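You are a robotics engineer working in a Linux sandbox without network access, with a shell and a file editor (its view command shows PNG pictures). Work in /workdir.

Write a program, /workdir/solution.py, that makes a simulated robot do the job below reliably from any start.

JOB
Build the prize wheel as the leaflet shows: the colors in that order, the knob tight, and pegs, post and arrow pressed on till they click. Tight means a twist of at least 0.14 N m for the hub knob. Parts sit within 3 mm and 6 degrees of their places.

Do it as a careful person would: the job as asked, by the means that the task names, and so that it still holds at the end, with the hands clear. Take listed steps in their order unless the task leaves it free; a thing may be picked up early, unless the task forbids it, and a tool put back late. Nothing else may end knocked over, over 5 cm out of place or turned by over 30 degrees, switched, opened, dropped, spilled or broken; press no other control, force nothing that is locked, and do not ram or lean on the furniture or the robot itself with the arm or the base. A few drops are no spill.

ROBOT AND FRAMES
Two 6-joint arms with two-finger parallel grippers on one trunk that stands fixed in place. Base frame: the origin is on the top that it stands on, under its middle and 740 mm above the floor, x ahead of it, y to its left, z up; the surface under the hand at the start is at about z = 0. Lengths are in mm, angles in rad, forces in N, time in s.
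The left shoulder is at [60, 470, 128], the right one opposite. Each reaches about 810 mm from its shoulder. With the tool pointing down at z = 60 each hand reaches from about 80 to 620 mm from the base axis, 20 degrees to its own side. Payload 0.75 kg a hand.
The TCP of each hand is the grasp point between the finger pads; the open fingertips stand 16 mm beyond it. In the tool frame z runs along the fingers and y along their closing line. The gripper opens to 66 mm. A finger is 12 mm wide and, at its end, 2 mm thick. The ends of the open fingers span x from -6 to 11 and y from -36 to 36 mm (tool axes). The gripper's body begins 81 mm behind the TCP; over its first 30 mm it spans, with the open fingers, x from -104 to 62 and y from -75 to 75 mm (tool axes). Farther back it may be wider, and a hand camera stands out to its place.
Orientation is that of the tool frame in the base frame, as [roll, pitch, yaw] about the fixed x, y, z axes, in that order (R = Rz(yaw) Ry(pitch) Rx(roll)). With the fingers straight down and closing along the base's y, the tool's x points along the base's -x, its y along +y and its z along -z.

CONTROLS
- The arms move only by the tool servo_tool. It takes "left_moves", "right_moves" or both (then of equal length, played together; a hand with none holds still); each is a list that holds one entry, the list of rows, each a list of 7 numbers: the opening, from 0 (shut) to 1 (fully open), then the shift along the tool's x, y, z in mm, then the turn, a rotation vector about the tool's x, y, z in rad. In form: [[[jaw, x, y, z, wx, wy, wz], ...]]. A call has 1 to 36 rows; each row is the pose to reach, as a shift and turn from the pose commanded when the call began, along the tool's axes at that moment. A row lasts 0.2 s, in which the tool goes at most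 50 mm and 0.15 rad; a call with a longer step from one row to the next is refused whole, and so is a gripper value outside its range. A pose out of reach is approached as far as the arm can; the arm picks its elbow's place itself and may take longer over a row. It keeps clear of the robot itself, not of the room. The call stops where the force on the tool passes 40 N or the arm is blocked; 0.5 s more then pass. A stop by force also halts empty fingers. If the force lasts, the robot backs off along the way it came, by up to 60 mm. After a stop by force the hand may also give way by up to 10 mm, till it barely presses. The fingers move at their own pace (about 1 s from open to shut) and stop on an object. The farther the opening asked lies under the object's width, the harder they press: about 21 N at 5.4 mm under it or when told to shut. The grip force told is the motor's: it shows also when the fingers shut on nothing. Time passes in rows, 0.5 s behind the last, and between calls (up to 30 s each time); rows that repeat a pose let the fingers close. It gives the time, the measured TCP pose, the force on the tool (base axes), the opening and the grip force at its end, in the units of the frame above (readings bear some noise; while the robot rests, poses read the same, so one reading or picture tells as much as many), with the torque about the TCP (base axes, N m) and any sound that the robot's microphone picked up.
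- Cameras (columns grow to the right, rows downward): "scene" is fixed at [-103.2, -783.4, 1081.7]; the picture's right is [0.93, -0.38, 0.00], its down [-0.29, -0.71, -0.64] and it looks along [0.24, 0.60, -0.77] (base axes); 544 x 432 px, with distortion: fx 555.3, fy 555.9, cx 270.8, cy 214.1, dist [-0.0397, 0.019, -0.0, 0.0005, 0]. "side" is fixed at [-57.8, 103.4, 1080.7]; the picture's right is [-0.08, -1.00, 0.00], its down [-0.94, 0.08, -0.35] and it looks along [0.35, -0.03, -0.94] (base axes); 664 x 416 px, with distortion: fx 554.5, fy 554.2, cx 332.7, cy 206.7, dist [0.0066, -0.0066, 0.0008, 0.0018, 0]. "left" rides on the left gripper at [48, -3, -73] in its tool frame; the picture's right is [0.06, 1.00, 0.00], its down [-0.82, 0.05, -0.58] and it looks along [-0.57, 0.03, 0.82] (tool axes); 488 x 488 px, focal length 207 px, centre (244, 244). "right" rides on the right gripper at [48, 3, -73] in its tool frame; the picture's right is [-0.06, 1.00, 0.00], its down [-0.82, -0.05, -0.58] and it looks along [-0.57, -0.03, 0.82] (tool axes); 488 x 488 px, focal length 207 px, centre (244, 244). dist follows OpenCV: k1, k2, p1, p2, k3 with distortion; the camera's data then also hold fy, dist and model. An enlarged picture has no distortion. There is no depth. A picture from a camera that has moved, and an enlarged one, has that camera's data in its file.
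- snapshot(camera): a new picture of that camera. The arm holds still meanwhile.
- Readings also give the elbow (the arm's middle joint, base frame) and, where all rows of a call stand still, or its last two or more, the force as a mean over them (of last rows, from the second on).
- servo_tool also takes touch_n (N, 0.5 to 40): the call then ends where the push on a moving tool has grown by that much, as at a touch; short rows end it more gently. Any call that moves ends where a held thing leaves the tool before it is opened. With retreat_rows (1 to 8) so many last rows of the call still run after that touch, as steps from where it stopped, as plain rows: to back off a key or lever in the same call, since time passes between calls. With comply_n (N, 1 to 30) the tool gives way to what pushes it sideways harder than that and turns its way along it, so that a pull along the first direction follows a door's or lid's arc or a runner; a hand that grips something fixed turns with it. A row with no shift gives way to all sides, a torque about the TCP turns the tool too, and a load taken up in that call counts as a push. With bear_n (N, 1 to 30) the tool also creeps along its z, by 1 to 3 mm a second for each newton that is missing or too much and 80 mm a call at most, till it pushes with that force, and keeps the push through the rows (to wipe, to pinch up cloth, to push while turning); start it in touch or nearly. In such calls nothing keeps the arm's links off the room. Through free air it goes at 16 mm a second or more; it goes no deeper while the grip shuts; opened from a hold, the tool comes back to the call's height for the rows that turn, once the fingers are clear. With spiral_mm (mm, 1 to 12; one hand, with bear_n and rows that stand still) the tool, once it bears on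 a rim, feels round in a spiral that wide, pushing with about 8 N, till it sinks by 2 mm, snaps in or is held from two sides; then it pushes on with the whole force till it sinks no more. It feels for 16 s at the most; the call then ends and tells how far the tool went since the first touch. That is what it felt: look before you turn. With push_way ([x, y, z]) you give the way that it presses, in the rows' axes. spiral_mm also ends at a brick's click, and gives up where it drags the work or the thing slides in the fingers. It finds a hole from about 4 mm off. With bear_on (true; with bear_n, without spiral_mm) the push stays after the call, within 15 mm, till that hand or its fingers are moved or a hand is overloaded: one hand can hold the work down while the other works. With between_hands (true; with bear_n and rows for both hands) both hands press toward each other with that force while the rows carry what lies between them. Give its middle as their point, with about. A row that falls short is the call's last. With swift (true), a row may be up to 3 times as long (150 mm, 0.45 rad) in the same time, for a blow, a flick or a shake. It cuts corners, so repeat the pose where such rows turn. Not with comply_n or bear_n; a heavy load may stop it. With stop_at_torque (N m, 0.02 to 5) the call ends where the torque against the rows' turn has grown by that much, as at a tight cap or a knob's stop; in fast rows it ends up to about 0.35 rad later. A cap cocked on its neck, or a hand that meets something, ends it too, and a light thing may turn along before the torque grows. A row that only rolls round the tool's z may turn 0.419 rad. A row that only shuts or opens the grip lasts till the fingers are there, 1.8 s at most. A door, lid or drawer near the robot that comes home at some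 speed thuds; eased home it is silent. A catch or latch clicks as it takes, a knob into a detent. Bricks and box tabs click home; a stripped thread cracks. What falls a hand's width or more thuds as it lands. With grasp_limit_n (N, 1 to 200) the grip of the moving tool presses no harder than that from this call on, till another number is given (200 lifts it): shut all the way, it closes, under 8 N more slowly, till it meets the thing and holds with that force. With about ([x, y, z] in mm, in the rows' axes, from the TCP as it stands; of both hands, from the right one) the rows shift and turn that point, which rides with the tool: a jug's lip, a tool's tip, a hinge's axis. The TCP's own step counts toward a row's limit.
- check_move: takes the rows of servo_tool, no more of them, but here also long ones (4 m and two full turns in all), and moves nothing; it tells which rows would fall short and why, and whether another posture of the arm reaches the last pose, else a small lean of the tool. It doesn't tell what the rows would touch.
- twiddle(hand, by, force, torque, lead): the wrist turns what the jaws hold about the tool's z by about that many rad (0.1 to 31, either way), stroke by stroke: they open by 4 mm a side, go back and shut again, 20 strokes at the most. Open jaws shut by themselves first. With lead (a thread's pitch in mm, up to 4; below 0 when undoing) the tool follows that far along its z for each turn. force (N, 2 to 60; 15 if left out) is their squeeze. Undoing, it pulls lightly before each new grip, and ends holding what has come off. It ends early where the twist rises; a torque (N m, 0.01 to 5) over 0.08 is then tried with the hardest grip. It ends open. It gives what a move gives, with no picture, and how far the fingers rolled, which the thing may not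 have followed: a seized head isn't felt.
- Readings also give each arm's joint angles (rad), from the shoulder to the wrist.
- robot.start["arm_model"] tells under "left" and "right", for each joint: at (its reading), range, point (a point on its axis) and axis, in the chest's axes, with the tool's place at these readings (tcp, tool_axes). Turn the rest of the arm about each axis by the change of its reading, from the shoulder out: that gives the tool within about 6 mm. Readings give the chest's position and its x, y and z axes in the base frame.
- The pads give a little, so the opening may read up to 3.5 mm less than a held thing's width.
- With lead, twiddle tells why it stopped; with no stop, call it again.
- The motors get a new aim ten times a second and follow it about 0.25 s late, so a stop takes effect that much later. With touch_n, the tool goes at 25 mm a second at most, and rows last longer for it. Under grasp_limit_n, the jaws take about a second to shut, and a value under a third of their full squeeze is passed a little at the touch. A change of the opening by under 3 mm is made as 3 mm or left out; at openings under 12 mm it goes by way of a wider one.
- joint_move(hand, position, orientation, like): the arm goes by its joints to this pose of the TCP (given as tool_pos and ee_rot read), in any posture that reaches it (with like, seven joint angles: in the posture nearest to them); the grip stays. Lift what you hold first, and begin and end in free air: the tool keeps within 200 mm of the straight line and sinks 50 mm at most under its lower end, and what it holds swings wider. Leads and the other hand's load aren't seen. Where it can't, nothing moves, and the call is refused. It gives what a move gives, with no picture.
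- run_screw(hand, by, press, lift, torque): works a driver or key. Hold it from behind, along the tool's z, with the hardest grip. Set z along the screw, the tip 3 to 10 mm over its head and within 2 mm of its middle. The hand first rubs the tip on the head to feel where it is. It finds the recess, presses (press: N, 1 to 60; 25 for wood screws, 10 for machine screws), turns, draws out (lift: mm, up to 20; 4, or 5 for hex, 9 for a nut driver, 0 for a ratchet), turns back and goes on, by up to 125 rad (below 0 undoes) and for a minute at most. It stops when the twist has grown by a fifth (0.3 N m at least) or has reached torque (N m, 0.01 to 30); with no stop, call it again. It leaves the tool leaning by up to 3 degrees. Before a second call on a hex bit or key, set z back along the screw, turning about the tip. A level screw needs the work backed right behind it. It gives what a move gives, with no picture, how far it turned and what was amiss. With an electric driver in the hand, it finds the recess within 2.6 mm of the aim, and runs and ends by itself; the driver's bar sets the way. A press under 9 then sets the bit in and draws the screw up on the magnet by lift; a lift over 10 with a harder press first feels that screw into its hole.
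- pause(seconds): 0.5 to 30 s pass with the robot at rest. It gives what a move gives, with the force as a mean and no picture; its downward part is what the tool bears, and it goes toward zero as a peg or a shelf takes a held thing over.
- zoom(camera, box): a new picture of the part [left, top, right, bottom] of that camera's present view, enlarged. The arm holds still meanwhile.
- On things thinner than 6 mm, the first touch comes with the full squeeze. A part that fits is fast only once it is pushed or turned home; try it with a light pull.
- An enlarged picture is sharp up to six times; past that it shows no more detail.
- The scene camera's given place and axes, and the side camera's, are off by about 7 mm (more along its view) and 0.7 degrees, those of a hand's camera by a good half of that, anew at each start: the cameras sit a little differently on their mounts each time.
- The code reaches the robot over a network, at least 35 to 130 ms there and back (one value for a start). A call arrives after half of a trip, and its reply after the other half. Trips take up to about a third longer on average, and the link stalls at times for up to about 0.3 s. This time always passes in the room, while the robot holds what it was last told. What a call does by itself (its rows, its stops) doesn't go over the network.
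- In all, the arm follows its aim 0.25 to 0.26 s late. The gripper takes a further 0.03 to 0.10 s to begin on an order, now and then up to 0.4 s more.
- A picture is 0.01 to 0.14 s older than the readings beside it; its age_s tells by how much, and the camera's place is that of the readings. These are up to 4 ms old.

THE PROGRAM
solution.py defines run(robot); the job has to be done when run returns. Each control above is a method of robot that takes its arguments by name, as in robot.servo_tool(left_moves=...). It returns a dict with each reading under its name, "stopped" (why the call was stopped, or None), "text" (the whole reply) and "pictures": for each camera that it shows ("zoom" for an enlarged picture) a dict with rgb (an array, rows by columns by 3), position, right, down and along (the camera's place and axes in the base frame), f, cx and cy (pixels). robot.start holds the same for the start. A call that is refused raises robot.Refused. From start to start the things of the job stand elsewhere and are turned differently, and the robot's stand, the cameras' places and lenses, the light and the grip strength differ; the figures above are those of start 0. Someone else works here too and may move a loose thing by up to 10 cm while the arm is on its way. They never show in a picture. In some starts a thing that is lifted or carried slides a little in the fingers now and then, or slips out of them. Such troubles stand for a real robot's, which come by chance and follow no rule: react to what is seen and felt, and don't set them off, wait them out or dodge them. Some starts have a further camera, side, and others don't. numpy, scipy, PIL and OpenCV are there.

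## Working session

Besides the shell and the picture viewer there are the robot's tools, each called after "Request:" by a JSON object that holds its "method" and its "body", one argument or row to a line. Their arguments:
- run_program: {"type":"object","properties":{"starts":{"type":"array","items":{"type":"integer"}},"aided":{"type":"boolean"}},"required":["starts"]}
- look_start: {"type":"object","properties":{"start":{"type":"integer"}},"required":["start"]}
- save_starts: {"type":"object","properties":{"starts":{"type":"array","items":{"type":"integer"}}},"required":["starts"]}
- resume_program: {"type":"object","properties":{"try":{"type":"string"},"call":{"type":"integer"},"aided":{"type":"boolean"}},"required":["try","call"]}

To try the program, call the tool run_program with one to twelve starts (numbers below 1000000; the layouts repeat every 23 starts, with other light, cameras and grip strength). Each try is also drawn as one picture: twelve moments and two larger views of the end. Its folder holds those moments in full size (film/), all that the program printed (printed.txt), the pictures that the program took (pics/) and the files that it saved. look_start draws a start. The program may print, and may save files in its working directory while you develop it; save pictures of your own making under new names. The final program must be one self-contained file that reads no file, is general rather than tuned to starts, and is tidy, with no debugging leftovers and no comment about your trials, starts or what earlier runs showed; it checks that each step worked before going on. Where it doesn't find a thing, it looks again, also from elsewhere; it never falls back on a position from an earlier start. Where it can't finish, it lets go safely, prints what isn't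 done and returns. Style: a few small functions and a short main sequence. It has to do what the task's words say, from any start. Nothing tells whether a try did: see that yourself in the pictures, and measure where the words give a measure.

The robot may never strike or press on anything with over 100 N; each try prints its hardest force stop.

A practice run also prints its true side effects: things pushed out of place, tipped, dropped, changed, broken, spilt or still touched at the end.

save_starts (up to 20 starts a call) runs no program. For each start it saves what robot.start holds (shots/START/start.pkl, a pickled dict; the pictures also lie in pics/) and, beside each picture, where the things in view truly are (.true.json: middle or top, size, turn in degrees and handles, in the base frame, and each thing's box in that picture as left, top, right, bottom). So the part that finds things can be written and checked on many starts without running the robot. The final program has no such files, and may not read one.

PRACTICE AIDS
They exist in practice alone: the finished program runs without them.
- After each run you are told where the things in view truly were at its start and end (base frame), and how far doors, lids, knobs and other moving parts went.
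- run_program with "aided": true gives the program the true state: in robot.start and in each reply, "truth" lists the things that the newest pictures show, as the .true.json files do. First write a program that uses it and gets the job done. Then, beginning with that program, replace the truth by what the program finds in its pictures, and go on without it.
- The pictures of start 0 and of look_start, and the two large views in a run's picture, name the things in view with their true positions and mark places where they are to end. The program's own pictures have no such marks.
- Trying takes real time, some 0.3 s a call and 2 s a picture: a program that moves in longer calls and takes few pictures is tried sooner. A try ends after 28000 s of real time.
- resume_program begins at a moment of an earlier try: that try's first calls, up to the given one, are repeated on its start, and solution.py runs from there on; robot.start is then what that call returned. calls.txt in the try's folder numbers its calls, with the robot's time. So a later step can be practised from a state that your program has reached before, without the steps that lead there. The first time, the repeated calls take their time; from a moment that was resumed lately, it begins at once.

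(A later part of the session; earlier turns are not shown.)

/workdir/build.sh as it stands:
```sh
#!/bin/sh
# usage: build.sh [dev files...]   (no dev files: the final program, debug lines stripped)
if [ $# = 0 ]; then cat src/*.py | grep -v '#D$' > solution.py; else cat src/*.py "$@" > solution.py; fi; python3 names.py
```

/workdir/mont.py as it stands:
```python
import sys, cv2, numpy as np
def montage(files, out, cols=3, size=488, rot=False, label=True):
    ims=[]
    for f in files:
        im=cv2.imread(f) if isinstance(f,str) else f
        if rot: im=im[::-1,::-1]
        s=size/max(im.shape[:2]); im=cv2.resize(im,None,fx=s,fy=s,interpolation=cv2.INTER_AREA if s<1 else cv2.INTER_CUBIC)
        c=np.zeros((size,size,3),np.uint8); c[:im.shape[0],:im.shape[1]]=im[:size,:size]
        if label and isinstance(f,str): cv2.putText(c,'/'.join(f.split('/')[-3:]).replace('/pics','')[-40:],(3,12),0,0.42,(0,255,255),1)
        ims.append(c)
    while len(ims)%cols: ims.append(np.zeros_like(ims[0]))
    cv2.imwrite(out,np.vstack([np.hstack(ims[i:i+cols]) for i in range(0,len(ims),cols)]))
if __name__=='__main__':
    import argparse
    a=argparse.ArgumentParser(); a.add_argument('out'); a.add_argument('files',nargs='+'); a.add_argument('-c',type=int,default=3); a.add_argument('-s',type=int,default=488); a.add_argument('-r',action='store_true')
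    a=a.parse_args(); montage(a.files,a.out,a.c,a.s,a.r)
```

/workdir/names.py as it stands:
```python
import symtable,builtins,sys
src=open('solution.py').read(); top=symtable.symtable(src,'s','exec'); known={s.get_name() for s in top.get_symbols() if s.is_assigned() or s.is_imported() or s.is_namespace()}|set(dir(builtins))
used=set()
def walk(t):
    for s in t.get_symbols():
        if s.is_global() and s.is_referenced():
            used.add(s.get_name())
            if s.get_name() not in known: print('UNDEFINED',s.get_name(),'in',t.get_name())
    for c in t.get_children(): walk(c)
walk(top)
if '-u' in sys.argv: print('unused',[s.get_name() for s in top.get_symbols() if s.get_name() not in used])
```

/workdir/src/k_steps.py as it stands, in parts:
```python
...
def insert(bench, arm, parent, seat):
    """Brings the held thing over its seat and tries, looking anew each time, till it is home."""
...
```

Request:
{"method": "run_program", "body": {
  "starts": [12,13,14,15,16,17,18,19,20,21,22],
  "aided": false
}}

```text
start 12: the program ran to its end; ended at 1869 s after 994 calls; force stops 0; side effects: none; picture: runs/045_start12/film.png
truly, at the start (base frame, mm): wheel base middle [340.0, -53.0, 37.0], turned -90.0 degrees; thrust bearing middle [203.0, -63.0, 6.0], turned -33.0 degrees; prize wheel disc middle [401.0, 262.0, 15.0], turned 164.0 degrees; red wedge middle [177.0, -376.0, 7.0], turned 80.0 degrees; blue wedge middle [460.0, -245.0, 7.0], turned 124.0 degrees; yellow wedge middle [80.0, -128.0, 7.0], turned 90.0 degrees; purple wedge middle [419.0, -399.0, 7.0], turned 78.0 degrees; orange wedge middle [320.0, -248.0, 7.0], turned 96.0 degrees; green wedge middle [329.0, -433.0, 7.0], turned -92.0 degrees; wheel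 peg middle [134.0, -32.0, 7.0], turned 31.0 degrees; wheel peg middle [202.0, -192.0, 7.0], turned 177.0 degrees; wheel peg middle [510.0, -49.0, 7.0], turned -138.0 degrees; wheel peg middle [351.0, -332.0, 7.0], turned 56.0 degrees; wheel peg middle [201.0, 15.0, 7.0], turned 45.0 degrees; wheel peg middle [229.0, 225.0, 7.0], turned -138.0 degrees; hub knob middle [52.0, 197.0, 11.0], turned -59.0 degrees
truly, at the end (base frame, mm): wheel base middle [340.0, -53.0, 37.0], turned -90.0 degrees; thrust bearing middle [340.0, -15.0, 24.0], turned -37.0 degrees; prize wheel disc middle [340.0, -15.0, 45.0], turned 144.0 degrees; red wedge middle [281.0, -9.0, 44.0], turned -96.0 degrees; blue wedge middle [305.0, -63.0, 44.0], turned -36.0 degrees; yellow wedge middle [364.0, -70.0, 44.0], turned 24.0 degrees; purple wedge middle [399.0, -22.0, 44.0], turned 84.0 degrees; orange wedge middle [375.0, 33.0, 44.0], turned 144.0 degrees; green wedge middle [316.0, 39.0, 44.0], turned -156.0 degrees; wheel peg middle [426.0, 23.0, 53.0], turned 48.0 degrees; wheel peg middle [264.0, 40.0, 53.0], turned 155.0 degrees; wheel peg middle [416.0, -71.0, 53.0], turned -81.0 degrees; wheel peg middle [330.0, -109.0, 53.0], turned -64.0 degrees; wheel peg middle [254.0, -53.0, 53.0], turned 159.0 degrees; wheel peg middle [350.0, 78.0, 53.0], turned 57.0 degrees; hub knob middle [340.0, -15.0, 72.0], turned -37.0 degrees
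trouble with the disc: the left arm stopped in row 8 (left hand): the held thing left the tool; the commanded pose is now the measured one

start 13: the program ran to its end; ended at 1587 s after 1050 calls; force stops 0; side effects: none; picture: runs/045_start13/film.png
truly, at the start (base frame, mm): wheel base middle [314.0, -12.0, 37.0], turned -90.0 degrees; thrust bearing middle [502.0, -75.0, 6.0], turned -67.0 degrees; prize wheel disc middle [371.0, 242.0, 15.0], turned -85.0 degrees; red wedge middle [274.0, -413.0, 7.0], turned 43.0 degrees; blue wedge middle [355.0, -239.0, 7.0], turned 69.0 degrees; yellow wedge middle [244.0, -217.0, 7.0], turned 74.0 degrees; purple wedge middle [608.0, -308.0, 7.0], turned 0.0 degrees; orange wedge middle [425.0, -484.0, 7.0], turned 174.0 degrees; green wedge middle [48.0, -107.0, 7.0], turned -159.0 degrees; wheel peg middle [81.0, 253.0, 7.0], turned 53.0 degrees; wheel peg middle [147.0, 157.0, 7.0], turned -4.0 degrees; wheel peg middle [98.0, -225.0, 7.0], turned 144.0 degrees; wheel peg middle [194.0, -112.0, 7.0], turned 94.0 degrees; wheel peg middle [452.0, -218.0, 7.0], turned -150.0 degrees; wheel peg middle [164.0, 87.0, 7.0], turned -66.0 degrees; hub knob middle [173.0, 364.0, 11.0], turned 2.0 degrees
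truly, at the end (base frame, mm): wheel base middle [314.0, -12.0, 37.0], turned -90.0 degrees; thrust bearing middle [314.0, 26.0, 24.0], turned -59.0 degrees; prize wheel disc middle [314.0, 26.0, 45.0], turned -91.0 degrees; red wedge middle [255.0, 28.0, 44.0], turned -91.0 degrees; blue wedge middle [283.0, -25.0, 44.0], turned -31.0 degrees; yellow wedge middle [343.0, -27.0, 44.0], turned 28.0 degrees; purple wedge middle [374.0, 24.0, 44.0], turned 89.0 degrees; orange wedge middle [345.0, 76.0, 44.0], turned 149.0 degrees; green wedge middle [286.0, 78.0, 44.0], turned -151.0 degrees; wheel peg middle [234.0, 75.0, 53.0], turned 139.0 degrees; wheel peg middle [317.0, 120.0, 53.0], turned 54.0 degrees; wheel peg middle [395.0, -23.0, 53.0], turned -62.0 degrees; wheel peg middle [232.0, -19.0, 53.0], turned -167.0 degrees; wheel peg middle [312.0, -68.0, 53.0], turned -93.0 degrees; wheel peg middle [397.0, 71.0, 53.0], turned 43.0 degrees; hub knob middle [314.0, 26.0, 72.0], turned -42.0 degrees

start 14: the program ran to its end; ended at 1731 s after 1017 calls; force stops 0; side effects: none; picture: runs/045_start14/film.png
truly, at the start (base frame, mm): wheel base middle [317.0, 55.0, 37.0], turned -95.0 degrees; thrust bearing middle [451.0, 207.0, 6.0], turned -135.0 degrees; prize wheel disc middle [404.0, 367.0, 15.0], turned -78.0 degrees; red wedge middle [99.0, -162.0, 7.0], turned 76.0 degrees; blue wedge middle [387.0, -130.0, 7.0], turned 177.0 degrees; yellow wedge middle [545.0, -236.0, 7.0], turned -98.0 degrees; purple wedge middle [224.0, -177.0, 7.0], turned -58.0 degrees; orange wedge middle [126.0, -337.0, 7.0], turned 128.0 degrees; green wedge middle [255.0, -306.0, 7.0], turned -1.0 degrees; wheel peg middle [295.0, -182.0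, 7.0], turned -98.0 degrees; wheel peg middle [144.0, 240.0, 7.0], turned 168.0 degrees; wheel peg middle [386.0, -264.0, 7.0], turned 152.0 degrees; wheel peg middle [468.0, -18.0, 7.0], turned 142.0 degrees; wheel peg middle [121.0, 60.0, 7.0], turned 149.0 degrees; wheel peg middle [367.0, -336.0, 7.0], turned 81.0 degrees; hub knob middle [41.0, 336.0, 11.0], turned -94.0 degrees
truly, at the end (base frame, mm): wheel base middle [316.0, 55.0, 37.0], turned -95.0 degrees; thrust bearing middle [320.0, 92.0, 24.0], turned -152.0 degrees; prize wheel disc middle [320.0, 92.0, 45.0], turned -93.0 degrees; red wedge middle [260.0, 96.0, 44.0], turned -93.0 degrees; blue wedge middle [288.0, 43.0, 44.0], turned -33.0 degrees; yellow wedge middle [347.0, 39.0, 44.0], turned 27.0 degrees; purple wedge middle [380.0, 90.0, 44.0], turned 88.0 degrees; orange wedge middle [352.0, 143.0, 44.0], turned 148.0 degrees; green wedge middle [293.0, 145.0, 44.0], turned -153.0 degrees; wheel peg middle [241.0, 143.0, 53.0], turned -153.0 degrees; wheel peg middle [403.0, 135.0, 53.0], turned 57.0 degrees; wheel peg middle [315.0, -1.0, 53.0], turned -56.0 degrees; wheel peg middle [324.0, 186.0, 53.0], turned 70.0 degrees; wheel peg middle [236.0, 49.0, 53.0], turned -154.0 degrees; wheel peg middle [399.0, 42.0, 53.0], turned -60.0 degrees; hub knob middle [320.0, 93.0, 72.0], turned -35.0 degrees

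start 15: the program ran to its end; ended at 1792 s after 1113 calls; force stops 0; side effects: none; picture: runs/045_start15/film.png
truly, at the start (base frame, mm): wheel base middle [316.0, -72.0, 37.0], turned -82.0 degrees; thrust bearing middle [189.0, 148.0, 6.0], turned 46.0 degrees; prize wheel disc middle [443.0, 368.0, 15.0], turned -121.0 degrees; red wedge middle [242.0, -474.0, 7.0], turned 131.0 degrees; blue wedge middle [492.0, -25.0, 7.0], turned 90.0 degrees; yellow wedge middle [66.0, -235.0, 7.0], turned -3.0 degrees; purple wedge middle [571.0, -406.0, 7.0], turned 138.0 degrees; orange wedge middle [419.0, -293.0, 7.0], turned -114.0 degrees; green wedge middle [425.0, -505.0, 7.0], turned -86.0 degrees; wheel peg middle [454.0, -110.0, 7.0], turned 23.0 degrees; wheel peg middle [167.0, -147.0, 7.0], turned 78.0 degrees; wheel peg middle [442.0, 89.0, 7.0], turned -102.0 degrees; wheel peg middle [283.0, 152.0, 7.0], turned 178.0 degrees; wheel peg middle [358.0, -386.0, 7.0], turned -29.0 degrees; wheel peg middle [472.0, -181.0, 7.0], turned 166.0 degrees; hub knob middle [140.0, 363.0, 11.0], turned 115.0 degrees
truly, at the end (base frame, mm): wheel base middle [316.0, -72.0, 37.0], turned -82.0 degrees; thrust bearing middle [311.0, -34.0, 24.0], turned 103.0 degrees; prize wheel disc middle [311.0, -34.0, 45.0], turned -142.0 degrees; red wedge middle [252.0, -42.0, 44.0], turned -82.0 degrees; blue wedge middle [288.0, -89.0, 44.0], turned -22.0 degrees; yellow wedge middle [347.0, -81.0, 44.0], turned 38.0 degrees; purple wedge middle [370.0, -26.0, 44.0], turned 98.0 degrees; orange wedge middle [333.0, 21.0, 44.0], turned 158.0 degrees; green wedge middle [274.0, 13.0, 44.0], turned -142.0 degrees; wheel peg middle [224.0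, 1.0, 53.0], turned 129.0 degrees; wheel peg middle [398.0, -70.0, 53.0], turned -55.0 degrees; wheel peg middle [298.0, 59.0, 53.0], turned 52.0 degrees; wheel peg middle [385.0, 23.0, 53.0], turned 37.0 degrees; wheel peg middle [323.0, -128.0, 53.0], turned -54.0 degrees; wheel peg middle [236.0, -92.0, 53.0], turned -175.0 degrees; hub knob middle [311.0, -34.0, 72.0], turned 33.0 degrees

start 16: the program ran to its end; ended at 1887 s after 1193 calls; force stops 0; side effects: none; picture: runs/045_start16/film.png
truly, at the start (base frame, mm): wheel base middle [314.0, 58.0, 37.0], turned -94.0 degrees; thrust bearing middle [77.0, 215.0, 6.0], turned 108.0 degrees; prize wheel disc middle [411.0, 327.0, 15.0], turned 174.0 degrees; red wedge middle [131.0, -356.0, 7.0], turned -11.0 degrees; blue wedge middle [539.0, -293.0, 7.0], turned 7.0 degrees; yellow wedge middle [161.0, -144.0, 7.0], turned 92.0 degrees; purple wedge middle [334.0, -392.0, 7.0], turned 51.0 degrees; orange wedge middle [470.0, -157.0, 7.0], turned -45.0 degrees; green wedge middle [315.0, -141.0, 7.0], turned 12.0 degrees; wheel peg middle [236.0, -115.0, 7.0], turned -134.0 degrees; wheel peg middle [436.0, 23.0, 7.0], turned 117.0 degrees; wheel peg middle [187.0, 96.0, 7.0], turned -142.0 degrees; wheel peg middle [87.0, -212.0, 7.0], turned 144.0 degrees; wheel peg middle [107.0, -272.0, 7.0], turned -121.0 degrees; wheel peg middle [83.0, 129.0, 7.0], turned -13.0 degrees; hub knob middle [207.0, 302.0, 11.0], turned -125.0 degrees
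truly, at the end (base frame, mm): wheel base middle [314.0, 59.0, 37.0], turned -94.0 degrees; thrust bearing middle [317.0, 96.0, 24.0], turned 127.0 degrees; prize wheel disc middle [317.0, 96.0, 45.0], turned 149.0 degrees; red wedge middle [257.0, 98.0, 44.0], turned -91.0 degrees; blue wedge middle [286.0, 46.0, 44.0], turned -31.0 degrees; yellow wedge middle [345.0, 44.0, 44.0], turned 29.0 degrees; purple wedge middle [376.0, 95.0, 44.0], turned 89.0 degrees; orange wedge middle [347.0, 147.0, 44.0], turned 149.0 degrees; green wedge middle [288.0, 148.0, 44.0], turned -151.0 degrees; wheel peg middle [399.0, 142.0, 53.0], turned 40.0 degrees; wheel peg middle [234.0, 51.0, 53.0], turned -123.0 degrees; wheel peg middle [319.0, 190.0, 53.0], turned 61.0 degrees; wheel peg middle [315.0, 2.0, 53.0], turned -42.0 degrees; wheel peg middle [397.0, 48.0, 53.0], turned -76.0 degrees; wheel peg middle [236.0, 145.0, 53.0], turned 179.0 degrees; hub knob middle [316.0, 96.0, 72.0], turned -154.0 degrees

start 17: the program ran to its end; ended at 1868 s after 1147 calls; force stops 0; side effects: none; picture: runs/045_start17/film.png
truly, at the start (base frame, mm): wheel base middle [353.0, -27.0, 37.0], turned -172.0 degrees; thrust bearing middle [113.0, 294.0, 6.0], turned -39.0 degrees; prize wheel disc middle [415.0, 256.0, 15.0], turned -94.0 degrees; red wedge middle [123.0, -340.0, 7.0], turned -178.0 degrees; blue wedge middle [421.0, -337.0, 7.0], turned 160.0 degrees; yellow wedge middle [329.0, -220.0, 7.0], turned 112.0 degrees; purple wedge middle [296.0, -362.0, 7.0], turned -90.0 degrees; orange wedge middle [79.0, -107.0, 7.0], turned -164.0 degrees; green wedge middle [513.0, -436.0, 7.0], turned 13.0 degrees; wheel peg middle [94.0,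 67.0, 7.0], turned -139.0 degrees; wheel peg middle [259.0, -176.0, 7.0], turned 99.0 degrees; wheel peg middle [343.0, 121.0, 7.0], turned 178.0 degrees; wheel peg middle [187.0, -231.0, 7.0], turned -168.0 degrees; wheel peg middle [103.0, -12.0, 7.0], turned -94.0 degrees; wheel peg middle [182.0, -185.0, 7.0], turned -101.0 degrees; hub knob middle [168.0, 4.0, 11.0], turned 41.0 degrees
truly, at the end (base frame, mm): wheel base middle [353.0, -27.0, 37.0], turned -172.0 degrees; thrust bearing middle [390.0, -22.0, 24.0], turned -177.0 degrees; prize wheel disc middle [390.0, -22.0, 45.0], turned -172.0 degrees; red wedge middle [381.0, 37.0, 44.0], turned -172.0 degrees; blue wedge middle [334.0, 0.0, 44.0], turned -112.0 degrees; yellow wedge middle [343.0, -59.0, 44.0], turned -52.0 degrees; purple wedge middle [398.0, -81.0, 44.0], turned 8.0 degrees; orange wedge middle [445.0, -44.0, 44.0], turned 69.0 degrees; green wedge middle [436.0, 15.0, 44.0], turned 127.0 degrees; wheel peg middle [483.0, -9.0, 53.0], turned 113.0 degrees; wheel peg middle [425.0, 65.0, 53.0], turned 67.0 degrees; wheel peg middle [332.0, 52.0, 53.0], turned 118.0 degrees; wheel peg middle [355.0, -109.0, 53.0], turned -70.0 degrees; wheel peg middle [297.0, -35.0, 53.0], turned -153.0 degrees; wheel peg middle [448.0, -96.0, 53.0], turned -48.0 degrees; hub knob middle [390.0, -22.0, 72.0], turned 26.0 degrees
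trouble with the peg: the peg does not go in

start 18: the program ran to its end; ended at 1745 s after 938 calls; force stops 0; side effects: none; picture: runs/045_start18/film.png
truly, at the start (base frame, mm): wheel base middle [340.0, -53.0, 37.0], turned -90.0 degrees; thrust bearing middle [492.0, 68.0, 6.0], turned -116.0 degrees; prize wheel disc middle [469.0, 319.0, 15.0], turned -147.0 degrees; red wedge middle [201.0, -455.0, 7.0], turned 107.0 degrees; blue wedge middle [351.0, -309.0, 7.0], turned -95.0 degrees; yellow wedge middle [53.0, -148.0, 7.0], turned 152.0 degrees; purple wedge middle [535.0, -424.0, 7.0], turned 60.0 degrees; orange wedge middle [191.0, 18.0, 7.0], turned 69.0 degrees; green wedge middle [320.0, -505.0, 7.0], turned -128.0 degrees; wheel peg middle [470.0, -95.0, 7.0], turned -82.0 degrees; wheel peg middle [49.0, 272.0, 7.0], turned 143.0 degrees; wheel peg middle [447.0, -210.0, 7.0], turned -157.0 degrees; wheel peg middle [186.0, 170.0, 7.0], turned 123.0 degrees; wheel peg middle [300.0, 169.0, 7.0], turned -3.0 degrees; wheel peg middle [514.0, -313.0, 7.0], turned -170.0 degrees; hub knob middle [243.0, 135.0, 11.0], turned -35.0 degrees
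truly, at the end (base frame, mm): wheel base middle [340.0, -53.0, 37.0], turned -90.0 degrees; thrust bearing middle [340.0, -15.0, 24.0], turned -140.0 degrees; prize wheel disc middle [340.0, -15.0, 45.0], turned -152.0 degrees; red wedge middle [281.0, -13.0, 44.0], turned -92.0 degrees; blue wedge middle [309.0, -66.0, 44.0], turned -31.0 degrees; yellow wedge middle [368.0, -67.0, 44.0], turned 29.0 degrees; purple wedge middle [400.0, -17.0, 44.0], turned 89.0 degrees; orange wedge middle [371.0, 36.0, 44.0], turned 148.0 degrees; green wedge middle [312.0, 37.0, 44.0], turned -152.0 degrees; wheel peg middle [337.0, -109.0, 53.0], turned -73.0 degrees; wheel peg middle [257.0, -60.0, 53.0], turned 162.0 degrees; wheel peg middle [260.0, 34.0, 53.0], turned 148.0 degrees; wheel peg middle [423.0, 29.0, 53.0], turned 76.0 degrees; wheel peg middle [343.0, 79.0, 53.0], turned 56.0 degrees; wheel peg middle [420.0, -64.0, 53.0], turned -61.0 degrees; hub knob middle [340.0, -15.0, 72.0], turned -30.0 degrees
trouble with the arrow: the arrow does not click

start 19: the program ran to its end; ended at 2214 s after 1130 calls; force stops 0; side effects: none; picture: runs/045_start19/film.png
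truly, at the start (base frame, mm): wheel base middle [344.0, -30.0, 37.0], turned -178.0 degrees; thrust bearing middle [341.0, 486.0, 6.0], turned -79.0 degrees; prize wheel disc middle [352.0, 277.0, 15.0], turned -84.0 degrees; red wedge middle [167.0, -348.0, 7.0], turned -150.0 degrees; blue wedge middle [357.0, -184.0, 7.0], turned -163.0 degrees; yellow wedge middle [95.0, -112.0, 7.0], turned -115.0 degrees; purple wedge middle [507.0, -201.0, 7.0], turned 49.0 degrees; orange wedge middle [5.0, -108.0, 7.0], turned -84.0 degrees; green wedge middle [215.0, -220.0, 7.0], turned -108.0 degrees; wheel peg middle [9.0, 316.0, 7.0], turned 48.0 degrees; wheel peg middle [181.0, 153.0, 7.0], turned 83.0 degrees; wheel peg middle [418.0, 97.0, 7.0], turned 53.0 degrees; wheel peg middle [177.0, -28.0, 7.0], turned 102.0 degrees; wheel peg middle [219.0, 102.0, 7.0], turned -2.0 degrees; wheel peg middle [-36.0, -242.0, 7.0], turned -130.0 degrees; hub knob middle [159.0, 204.0, 11.0], turned 31.0 degrees
truly, at the end (base frame, mm): wheel base middle [344.0, -30.0, 37.0], turned -179.0 degrees; thrust bearing middle [381.0, -29.0, 24.0], turned 146.0 degrees; prize wheel disc middle [381.0, -30.0, 45.0], turned -56.0 degrees; red wedge middle [377.0, 30.0, 44.0], turned -176.0 degrees; blue wedge middle [327.0, -4.0, 44.0], turned -116.0 degrees; yellow wedge middle [332.0, -63.0, 44.0], turned -56.0 degrees; purple wedge middle [386.0, -89.0, 44.0], turned 4.0 degrees; orange wedge middle [435.0, -55.0, 44.0], turned 64.0 degrees; green wedge middle [430.0, 3.0, 44.0], turned 124.0 degrees; wheel peg middle [287.0, -36.0, 53.0], turned 169.0 degrees; wheel peg middle [422.0, 55.0, 53.0], turned 93.0 degrees; wheel peg middle [328.0, 48.0, 53.0], turned 94.0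 degrees; wheel peg middle [434.0, -107.0, 53.0], turned -54.0 degrees; wheel peg middle [475.0, -23.0, 53.0], turned 108.0 degrees; wheel peg middle [340.0, -114.0, 53.0], turned -86.0 degrees; hub knob middle [382.0, -29.0, 72.0], turned 16.0 degrees
trouble with the peg: the peg does not click
trouble with the peg: no hand can mount the peg
trouble with the peg: the peg does not click

start 20: the program ran to its end; ended at 1953 s after 1152 calls; force stops 0; side effects: none; picture: runs/045_start20/film.png
truly, at the start (base frame, mm): wheel base middle [413.0, 41.0, 37.0], turned -99.0 degrees; thrust bearing middle [149.0, 137.0, 6.0], turned 7.0 degrees; prize wheel disc middle [426.0, 392.0, 15.0], turned -83.0 degrees; red wedge middle [252.0, -278.0, 7.0], turned -152.0 degrees; blue wedge middle [561.0, -312.0, 7.0], turned 78.0 degrees; yellow wedge middle [255.0, -148.0, 7.0], turned -87.0 degrees; purple wedge middle [390.0, -256.0, 7.0], turned 65.0 degrees; orange wedge middle [45.0, -179.0, 7.0], turned -156.0 degrees; green wedge middle [442.0, -368.0, 7.0], turned 2.0 degrees; wheel peg middle [317.0, -134.0, 7.0], turned -78.0 degrees; wheel peg middle [275.0, 73.0, 7.0], turned -44.0 degrees; wheel peg middle [254.0, 431.0, 7.0], turned 34.0 degrees; wheel peg middle [70.0, 145.0, 7.0], turned 82.0 degrees; wheel peg middle [100.0, 7.0, 7.0], turned -64.0 degrees; wheel peg middle [258.0, 178.0, 7.0], turned 19.0 degrees; hub knob middle [264.0, 509.0, 11.0], turned 26.0 degrees
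truly, at the end (base frame, mm): wheel base middle [413.0, 41.0, 37.0], turned -99.0 degrees; thrust bearing middle [419.0, 78.0, 24.0], turned 30.0 degrees; prize wheel disc middle [419.0, 78.0, 45.0], turned -107.0 degrees; red wedge middle [362.0, 95.0, 44.0], turned -107.0 degrees; blue wedge middle [376.0, 38.0, 44.0], turned -47.0 degrees; yellow wedge middle [432.0, 20.0, 44.0], turned 13.0 degrees; purple wedge middle [475.0, 61.0, 44.0], turned 73.0 degrees; orange wedge middle [462.0, 118.0, 44.0], turned 132.0 degrees; green wedge middle [405.0, 136.0, 44.0], turned -167.0 degrees; wheel peg middle [510.0, 99.0, 53.0], turned 87.0 degrees; wheel peg middle [483.0, 9.0, 53.0], turned -61.0 degrees; wheel peg middle [355.0, 147.0, 53.0], turned 161.0 degrees; wheel peg middle [391.0, -12.0, 53.0], turned -93.0 degrees; wheel peg middle [327.0, 57.0, 53.0], turned -166.0 degrees; wheel peg middle [447.0, 168.0, 53.0], turned 72.0 degrees; hub knob middle [419.0, 78.0, 72.0], turned -14.0 degrees
trouble with the peg: the peg does not click
trouble with the peg: no hand can mount the peg

start 21: the program ran to its end; ended at 1805 s after 1059 calls; force stops 0; side effects: none; picture: runs/045_start21/film.png
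truly, at the start (base frame, mm): wheel base middle [379.0, 76.0, 37.0], turned -52.0 degrees; thrust bearing middle [120.0, 206.0, 6.0], turned 1.0 degrees; prize wheel disc middle [502.0, 424.0, 15.0], turned -164.0 degrees; red wedge middle [455.0, -258.0, 7.0], turned -27.0 degrees; blue wedge middle [420.0, -154.0, 7.0], turned -51.0 degrees; yellow wedge middle [153.0, -72.0, 7.0], turned 170.0 degrees; purple wedge middle [198.0, -184.0, 7.0], turned -153.0 degrees; orange wedge middle [328.0, -344.0, 7.0], turned -108.0 degrees; green wedge middle [65.0, -219.0, 7.0], turned 81.0 degrees; wheel peg middle [184.0, 231.0, 7.0], turned 20.0 degrees; wheel peg middle [290.0, 381.0, 7.0], turned 27.0 degrees; wheel peg middle [322.0, 264.0, 7.0], turned -10.0 degrees; wheel peg middle [310.0, -246.0, 7.0], turned 90.0 degrees; wheel peg middle [327.0, -128.0, 7.0], turned 28.0 degrees; wheel peg middle [175.0, 166.0, 7.0], turned 114.0 degrees; hub knob middle [60.0, 284.0, 11.0], turned -62.0 degrees
truly, at the end (base frame, mm): wheel base middle [379.0, 77.0, 37.0], turned -52.0 degrees; thrust bearing middle [356.0, 106.0, 24.0], turned 29.0 degrees; prize wheel disc middle [356.0, 106.0, 45.0], turned 127.0 degrees; red wedge middle [309.0, 70.0, 44.0], turned -52.0 degrees; blue wedge middle [364.0, 47.0, 44.0], turned 8.0 degrees; yellow wedge middle [411.0, 83.0, 44.0], turned 67.0 degrees; purple wedge middle [403.0, 142.0, 44.0], turned 127.0 degrees; orange wedge middle [348.0, 165.0, 44.0], turned -172.0 degrees; green wedge middle [301.0, 129.0, 44.0], turned -112.0 degrees; wheel peg middle [449.0, 118.0, 53.0], turned 36.0 degrees; wheel peg middle [262.0, 94.0, 53.0], turned -138.0 degrees; wheel peg middle [392.0, 193.0, 53.0], turned 67.0 degrees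; wheel peg middle [298.0, 181.0, 53.0], turned 84.0 degrees; wheel peg middle [413.0, 32.0, 53.0], turned -83.0 degrees; wheel peg middle [320.0, 19.0, 53.0], turned -66.0 degrees; hub knob middle [356.0, 106.0, 72.0], turned -21.0 degrees

start 22: the program ran to its end; ended at 2051 s after 1119 calls; force stops 0; side effects: none; picture: runs/045_start22/film.png
truly, at the start (base frame, mm): wheel base middle [300.0, 26.0, 37.0], turned -94.0 degrees; thrust bearing middle [157.0, 75.0, 6.0], turned 108.0 degrees; prize wheel disc middle [392.0, 419.0, 15.0], turned 108.0 degrees; red wedge middle [369.0, -313.0, 7.0], turned 93.0 degrees; blue wedge middle [401.0, -194.0, 7.0], turned 26.0 degrees; yellow wedge middle [81.0, -123.0, 7.0], turned 13.0 degrees; purple wedge middle [564.0, -224.0, 7.0], turned -107.0 degrees; orange wedge middle [248.0, -193.0, 7.0], turned 136.0 degrees; green wedge middle [132.0, -242.0, 7.0], turned -43.0 degrees; wheel peg middle [485.0, 105.0, 7.0], turned 104.0 degrees; wheel peg middle [488.0, -156.0, 7.0], turned -175.0 degrees; wheel peg middle [358.0, 220.0, 7.0], turned 74.0 degrees; wheel peg middle [104.0, 6.0, 7.0], turned 95.0 degrees; wheel peg middle [421.0, -116.0, 7.0], turned -115.0 degrees; wheel peg middle [449.0, 140.0, 7.0], turned 51.0 degrees; hub knob middle [275.0, 231.0, 11.0], turned -133.0 degrees
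truly, at the end (base frame, mm): wheel base middle [300.0, 26.0, 37.0], turned -94.0 degrees; thrust bearing middle [303.0, 64.0, 24.0], turned 116.0 degrees; prize wheel disc middle [303.0, 64.0, 45.0], turned 82.0 degrees; red wedge middle [244.0, 71.0, 44.0], turned -98.0 degrees; blue wedge middle [267.0, 17.0, 44.0], turned -38.0 degrees; yellow wedge middle [326.0, 9.0, 44.0], turned 22.0 degrees; purple wedge middle [361.0, 56.0, 44.0], turned 82.0 degrees; orange wedge middle [340.0, 111.0, 44.0], turned 143.0 degrees; green wedge middle [280.0, 119.0, 44.0], turned -158.0 degrees; wheel peg middle [229.0, 121.0, 53.0], turned -173.0 degrees; wheel peg middle [291.0, -29.0, 53.0], turned -68.0 degrees; wheel peg middle [390.0, 99.0, 53.0], turned 38.0 degrees; wheel peg middle [216.0, 28.0, 53.0], turned -70.0 degrees; wheel peg middle [378.0, 6.0, 53.0], turned -67.0 degrees; wheel peg middle [316.0, 157.0, 53.0], turned 46.0 degrees; hub knob middle [303.0, 64.0, 72.0], turned -154.0 degrees
trouble with the peg: no hand gets at the peg
trouble with the peg: no hand gets at the peg
```

```bash
cd /workdir && cp solution.py bak/solution_045.py && cp -r src bak/src_045; cat lab/ends.py; ls runs/045_start18 runs/045_start18/film; ls runs/045_start18/pics | tail -5; tail -30 runs/045_start18/calls.txt | cut -c1-260; python3 lab/ends.py 045
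```

```text
import sys,glob,cv2,numpy as np
sys.path.insert(0,'/workdir')
from mont import montage
ims=[]
for d in sorted(glob.glob('/workdir/runs/%s_*'%sys.argv[1])):
    f=sorted(glob.glob(d+'/film/*.png')+glob.glob(d+'/film/*.jpg'))[-1]; im=cv2.imread(f)
    hsv=cv2.cvtColor(im,cv2.COLOR_BGR2HSV)
    m=((hsv[...,0]>55)&(hsv[...,0]<85)&(hsv[...,1]>120)&(hsv[...,2]>60)).astype(np.uint8)
    n,l,st,c=cv2.connectedComponentsWithStats(m); k=1+st[1:,4].argmax()
    cr=cv2.getRectSubPix(im,(130,130),(float(c[k][0])+12,float(c[k][1])-12)); cr=cv2.resize(cr,(390,390),interpolation=cv2.INTER_CUBIC)
    cv2.putText(cr,d.split('_')[-1],(4,16),0,0.6,(0,255,255),2); ims.append(cr)
montage(ims,'/workdir/tmp/a.png',4,390)
runs/045_start18:
calls.txt
film
film.png
pics
printed.txt
solution.py

runs/045_start18/film:
00_0s.png
01_42s.png
02_101s.png
03_190s.png
04_289s.png
05_401s.png
06_611s.png
07_836s.png
08_1094s.png
09_1280s.png
10_1497s.png
11_1745s.png
990_zoom.png
992_zoom.json
992_zoom.png
994_zoom.json
994_zoom.png
909 1679.3 s servo_tool
910 1679.4 s zoom
911 1679.7 s zoom
912 1681.7 s servo_tool
913 1682.8 s servo_tool
914 1683.8 s servo_tool
915 1686.0 s servo_tool
916 1687.4 s servo_tool
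917 1688.9 s servo_tool
918 1690.3 s servo_tool
919 1693.0 s servo_tool
920 1693.9 s joint_move
921 1695.3 s servo_tool
922 1696.8 s servo_tool
923 1698.2 s servo_tool
924 1699.6 s servo_tool
925 1701.8 s servo_tool
926 1706.2 s servo_tool
927 1706.3 s zoom
928 1711.8 s servo_tool
929 1711.9 s zoom
930 1716.2 s servo_tool
931 1716.3 s zoom
932 1722.4 s servo_tool
933 1722.5 s zoom
934 1729.1 s servo_tool
935 1729.2 s zoom
936 1733.5 s servo_tool
937 1733.6 s zoom
938 1744.9 s servo_tool
```

View /workdir/tmp/a.png

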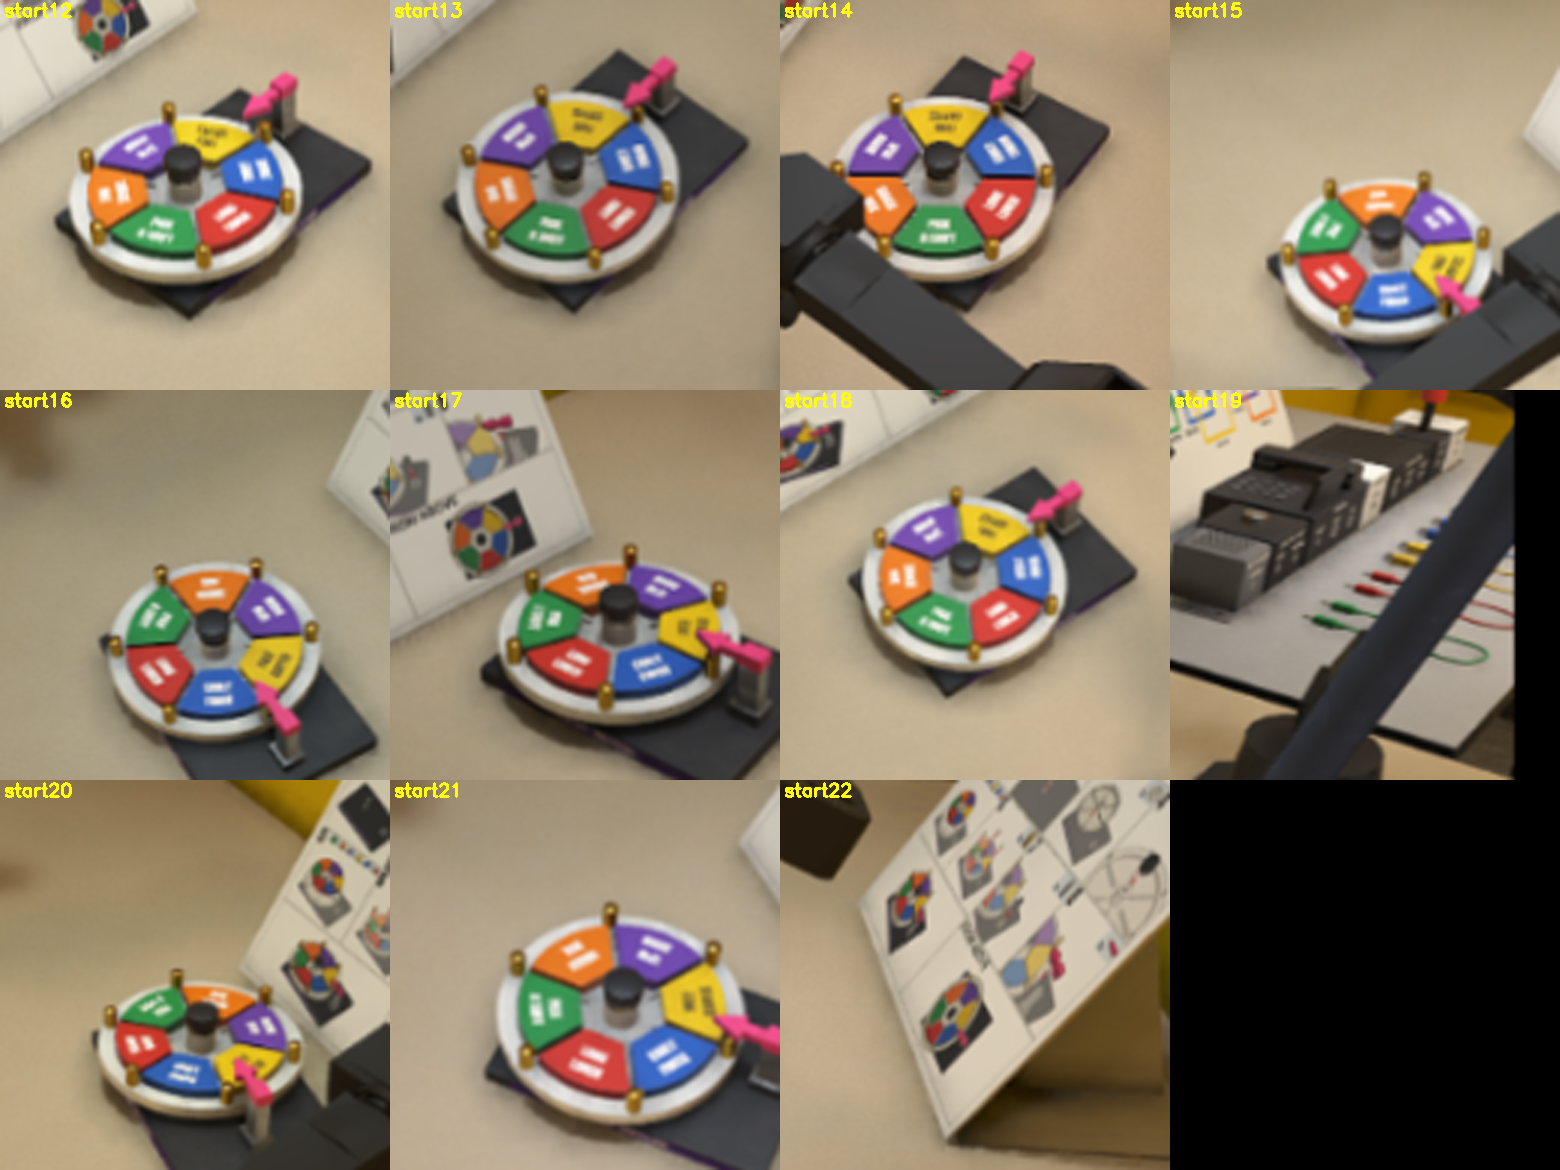

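```bash
cd /workdir && cat > lab/ends2.py <<'E'
import sys,glob,cv2,os
sys.path.insert(0,'/workdir')
from mont import montage
ims=[]
k=int(sys.argv[2]) if len(sys.argv)>2 else -1
for d in sorted(glob.glob('/workdir/runs/%s_*'%sys.argv[1])):
    f=sorted(glob.glob(d+'/pics/*zoom.png'),key=lambda f:int(os.path.basename(f).split('_')[0]))[k]; im=cv2.resize(cv2.imread(f),(480,480))
    cv2.putText(im,d.split('_')[-1],(4,18),0,0.7,(255,0,0),2); ims.append(im)
montage(ims,'/workdir/tmp/a.png',4,480)
E
python3 lab/ends2.py 045 -3
```

```text
(no output)
```

View /workdir/tmp/a.png

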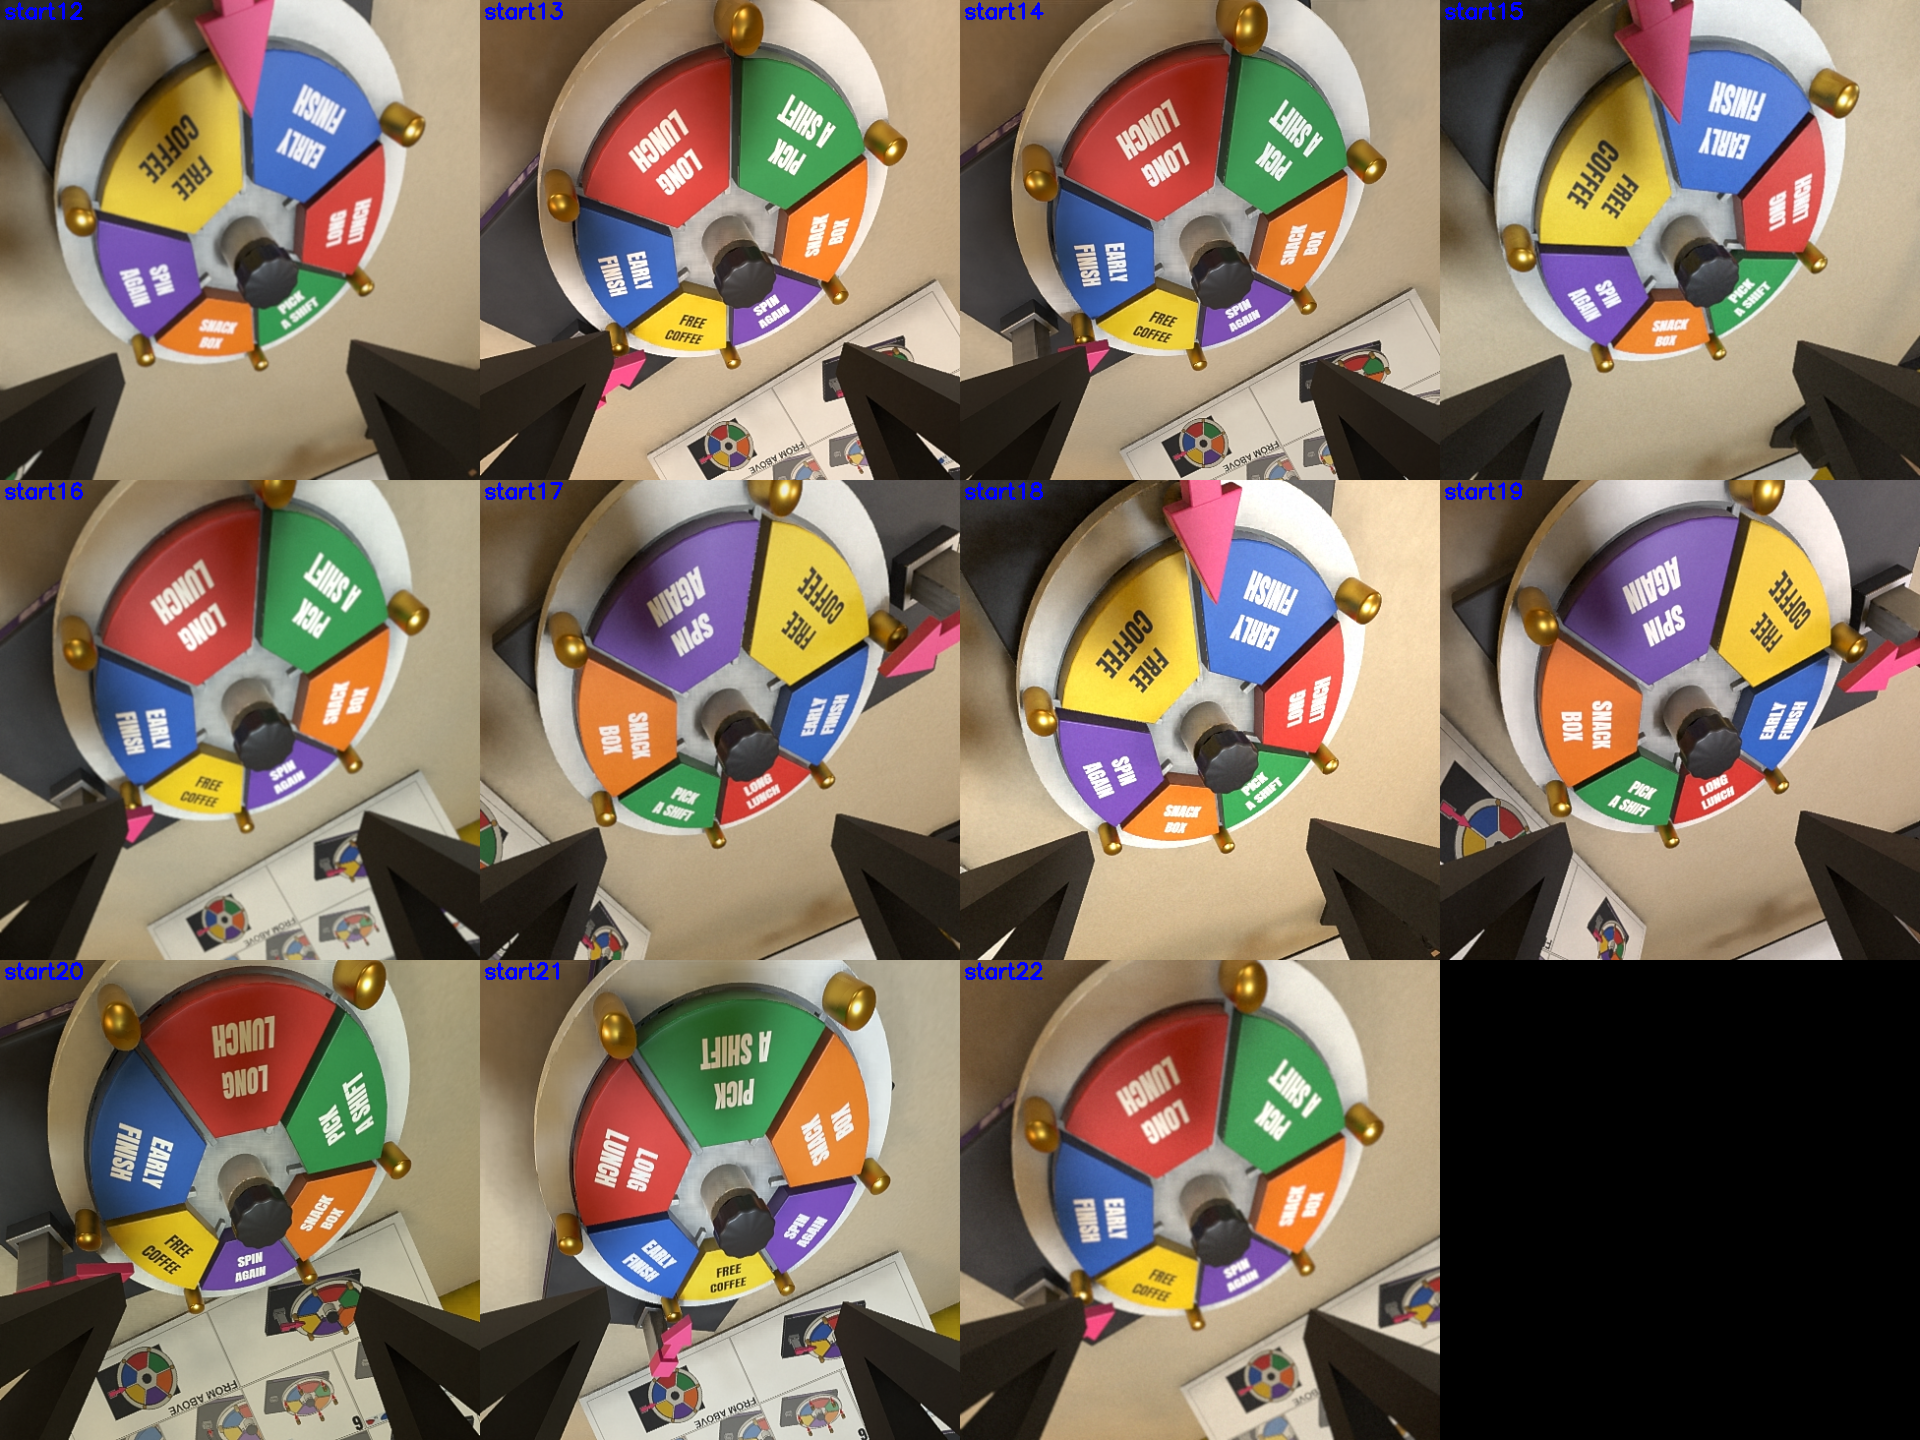

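```bash
cd /workdir && ./build.sh dev/tap.py && df -h /workdir | tail -1 && du -sh runs
```

```text
/dev/vda        252G   13G   69G  16% /
11G	runs
```

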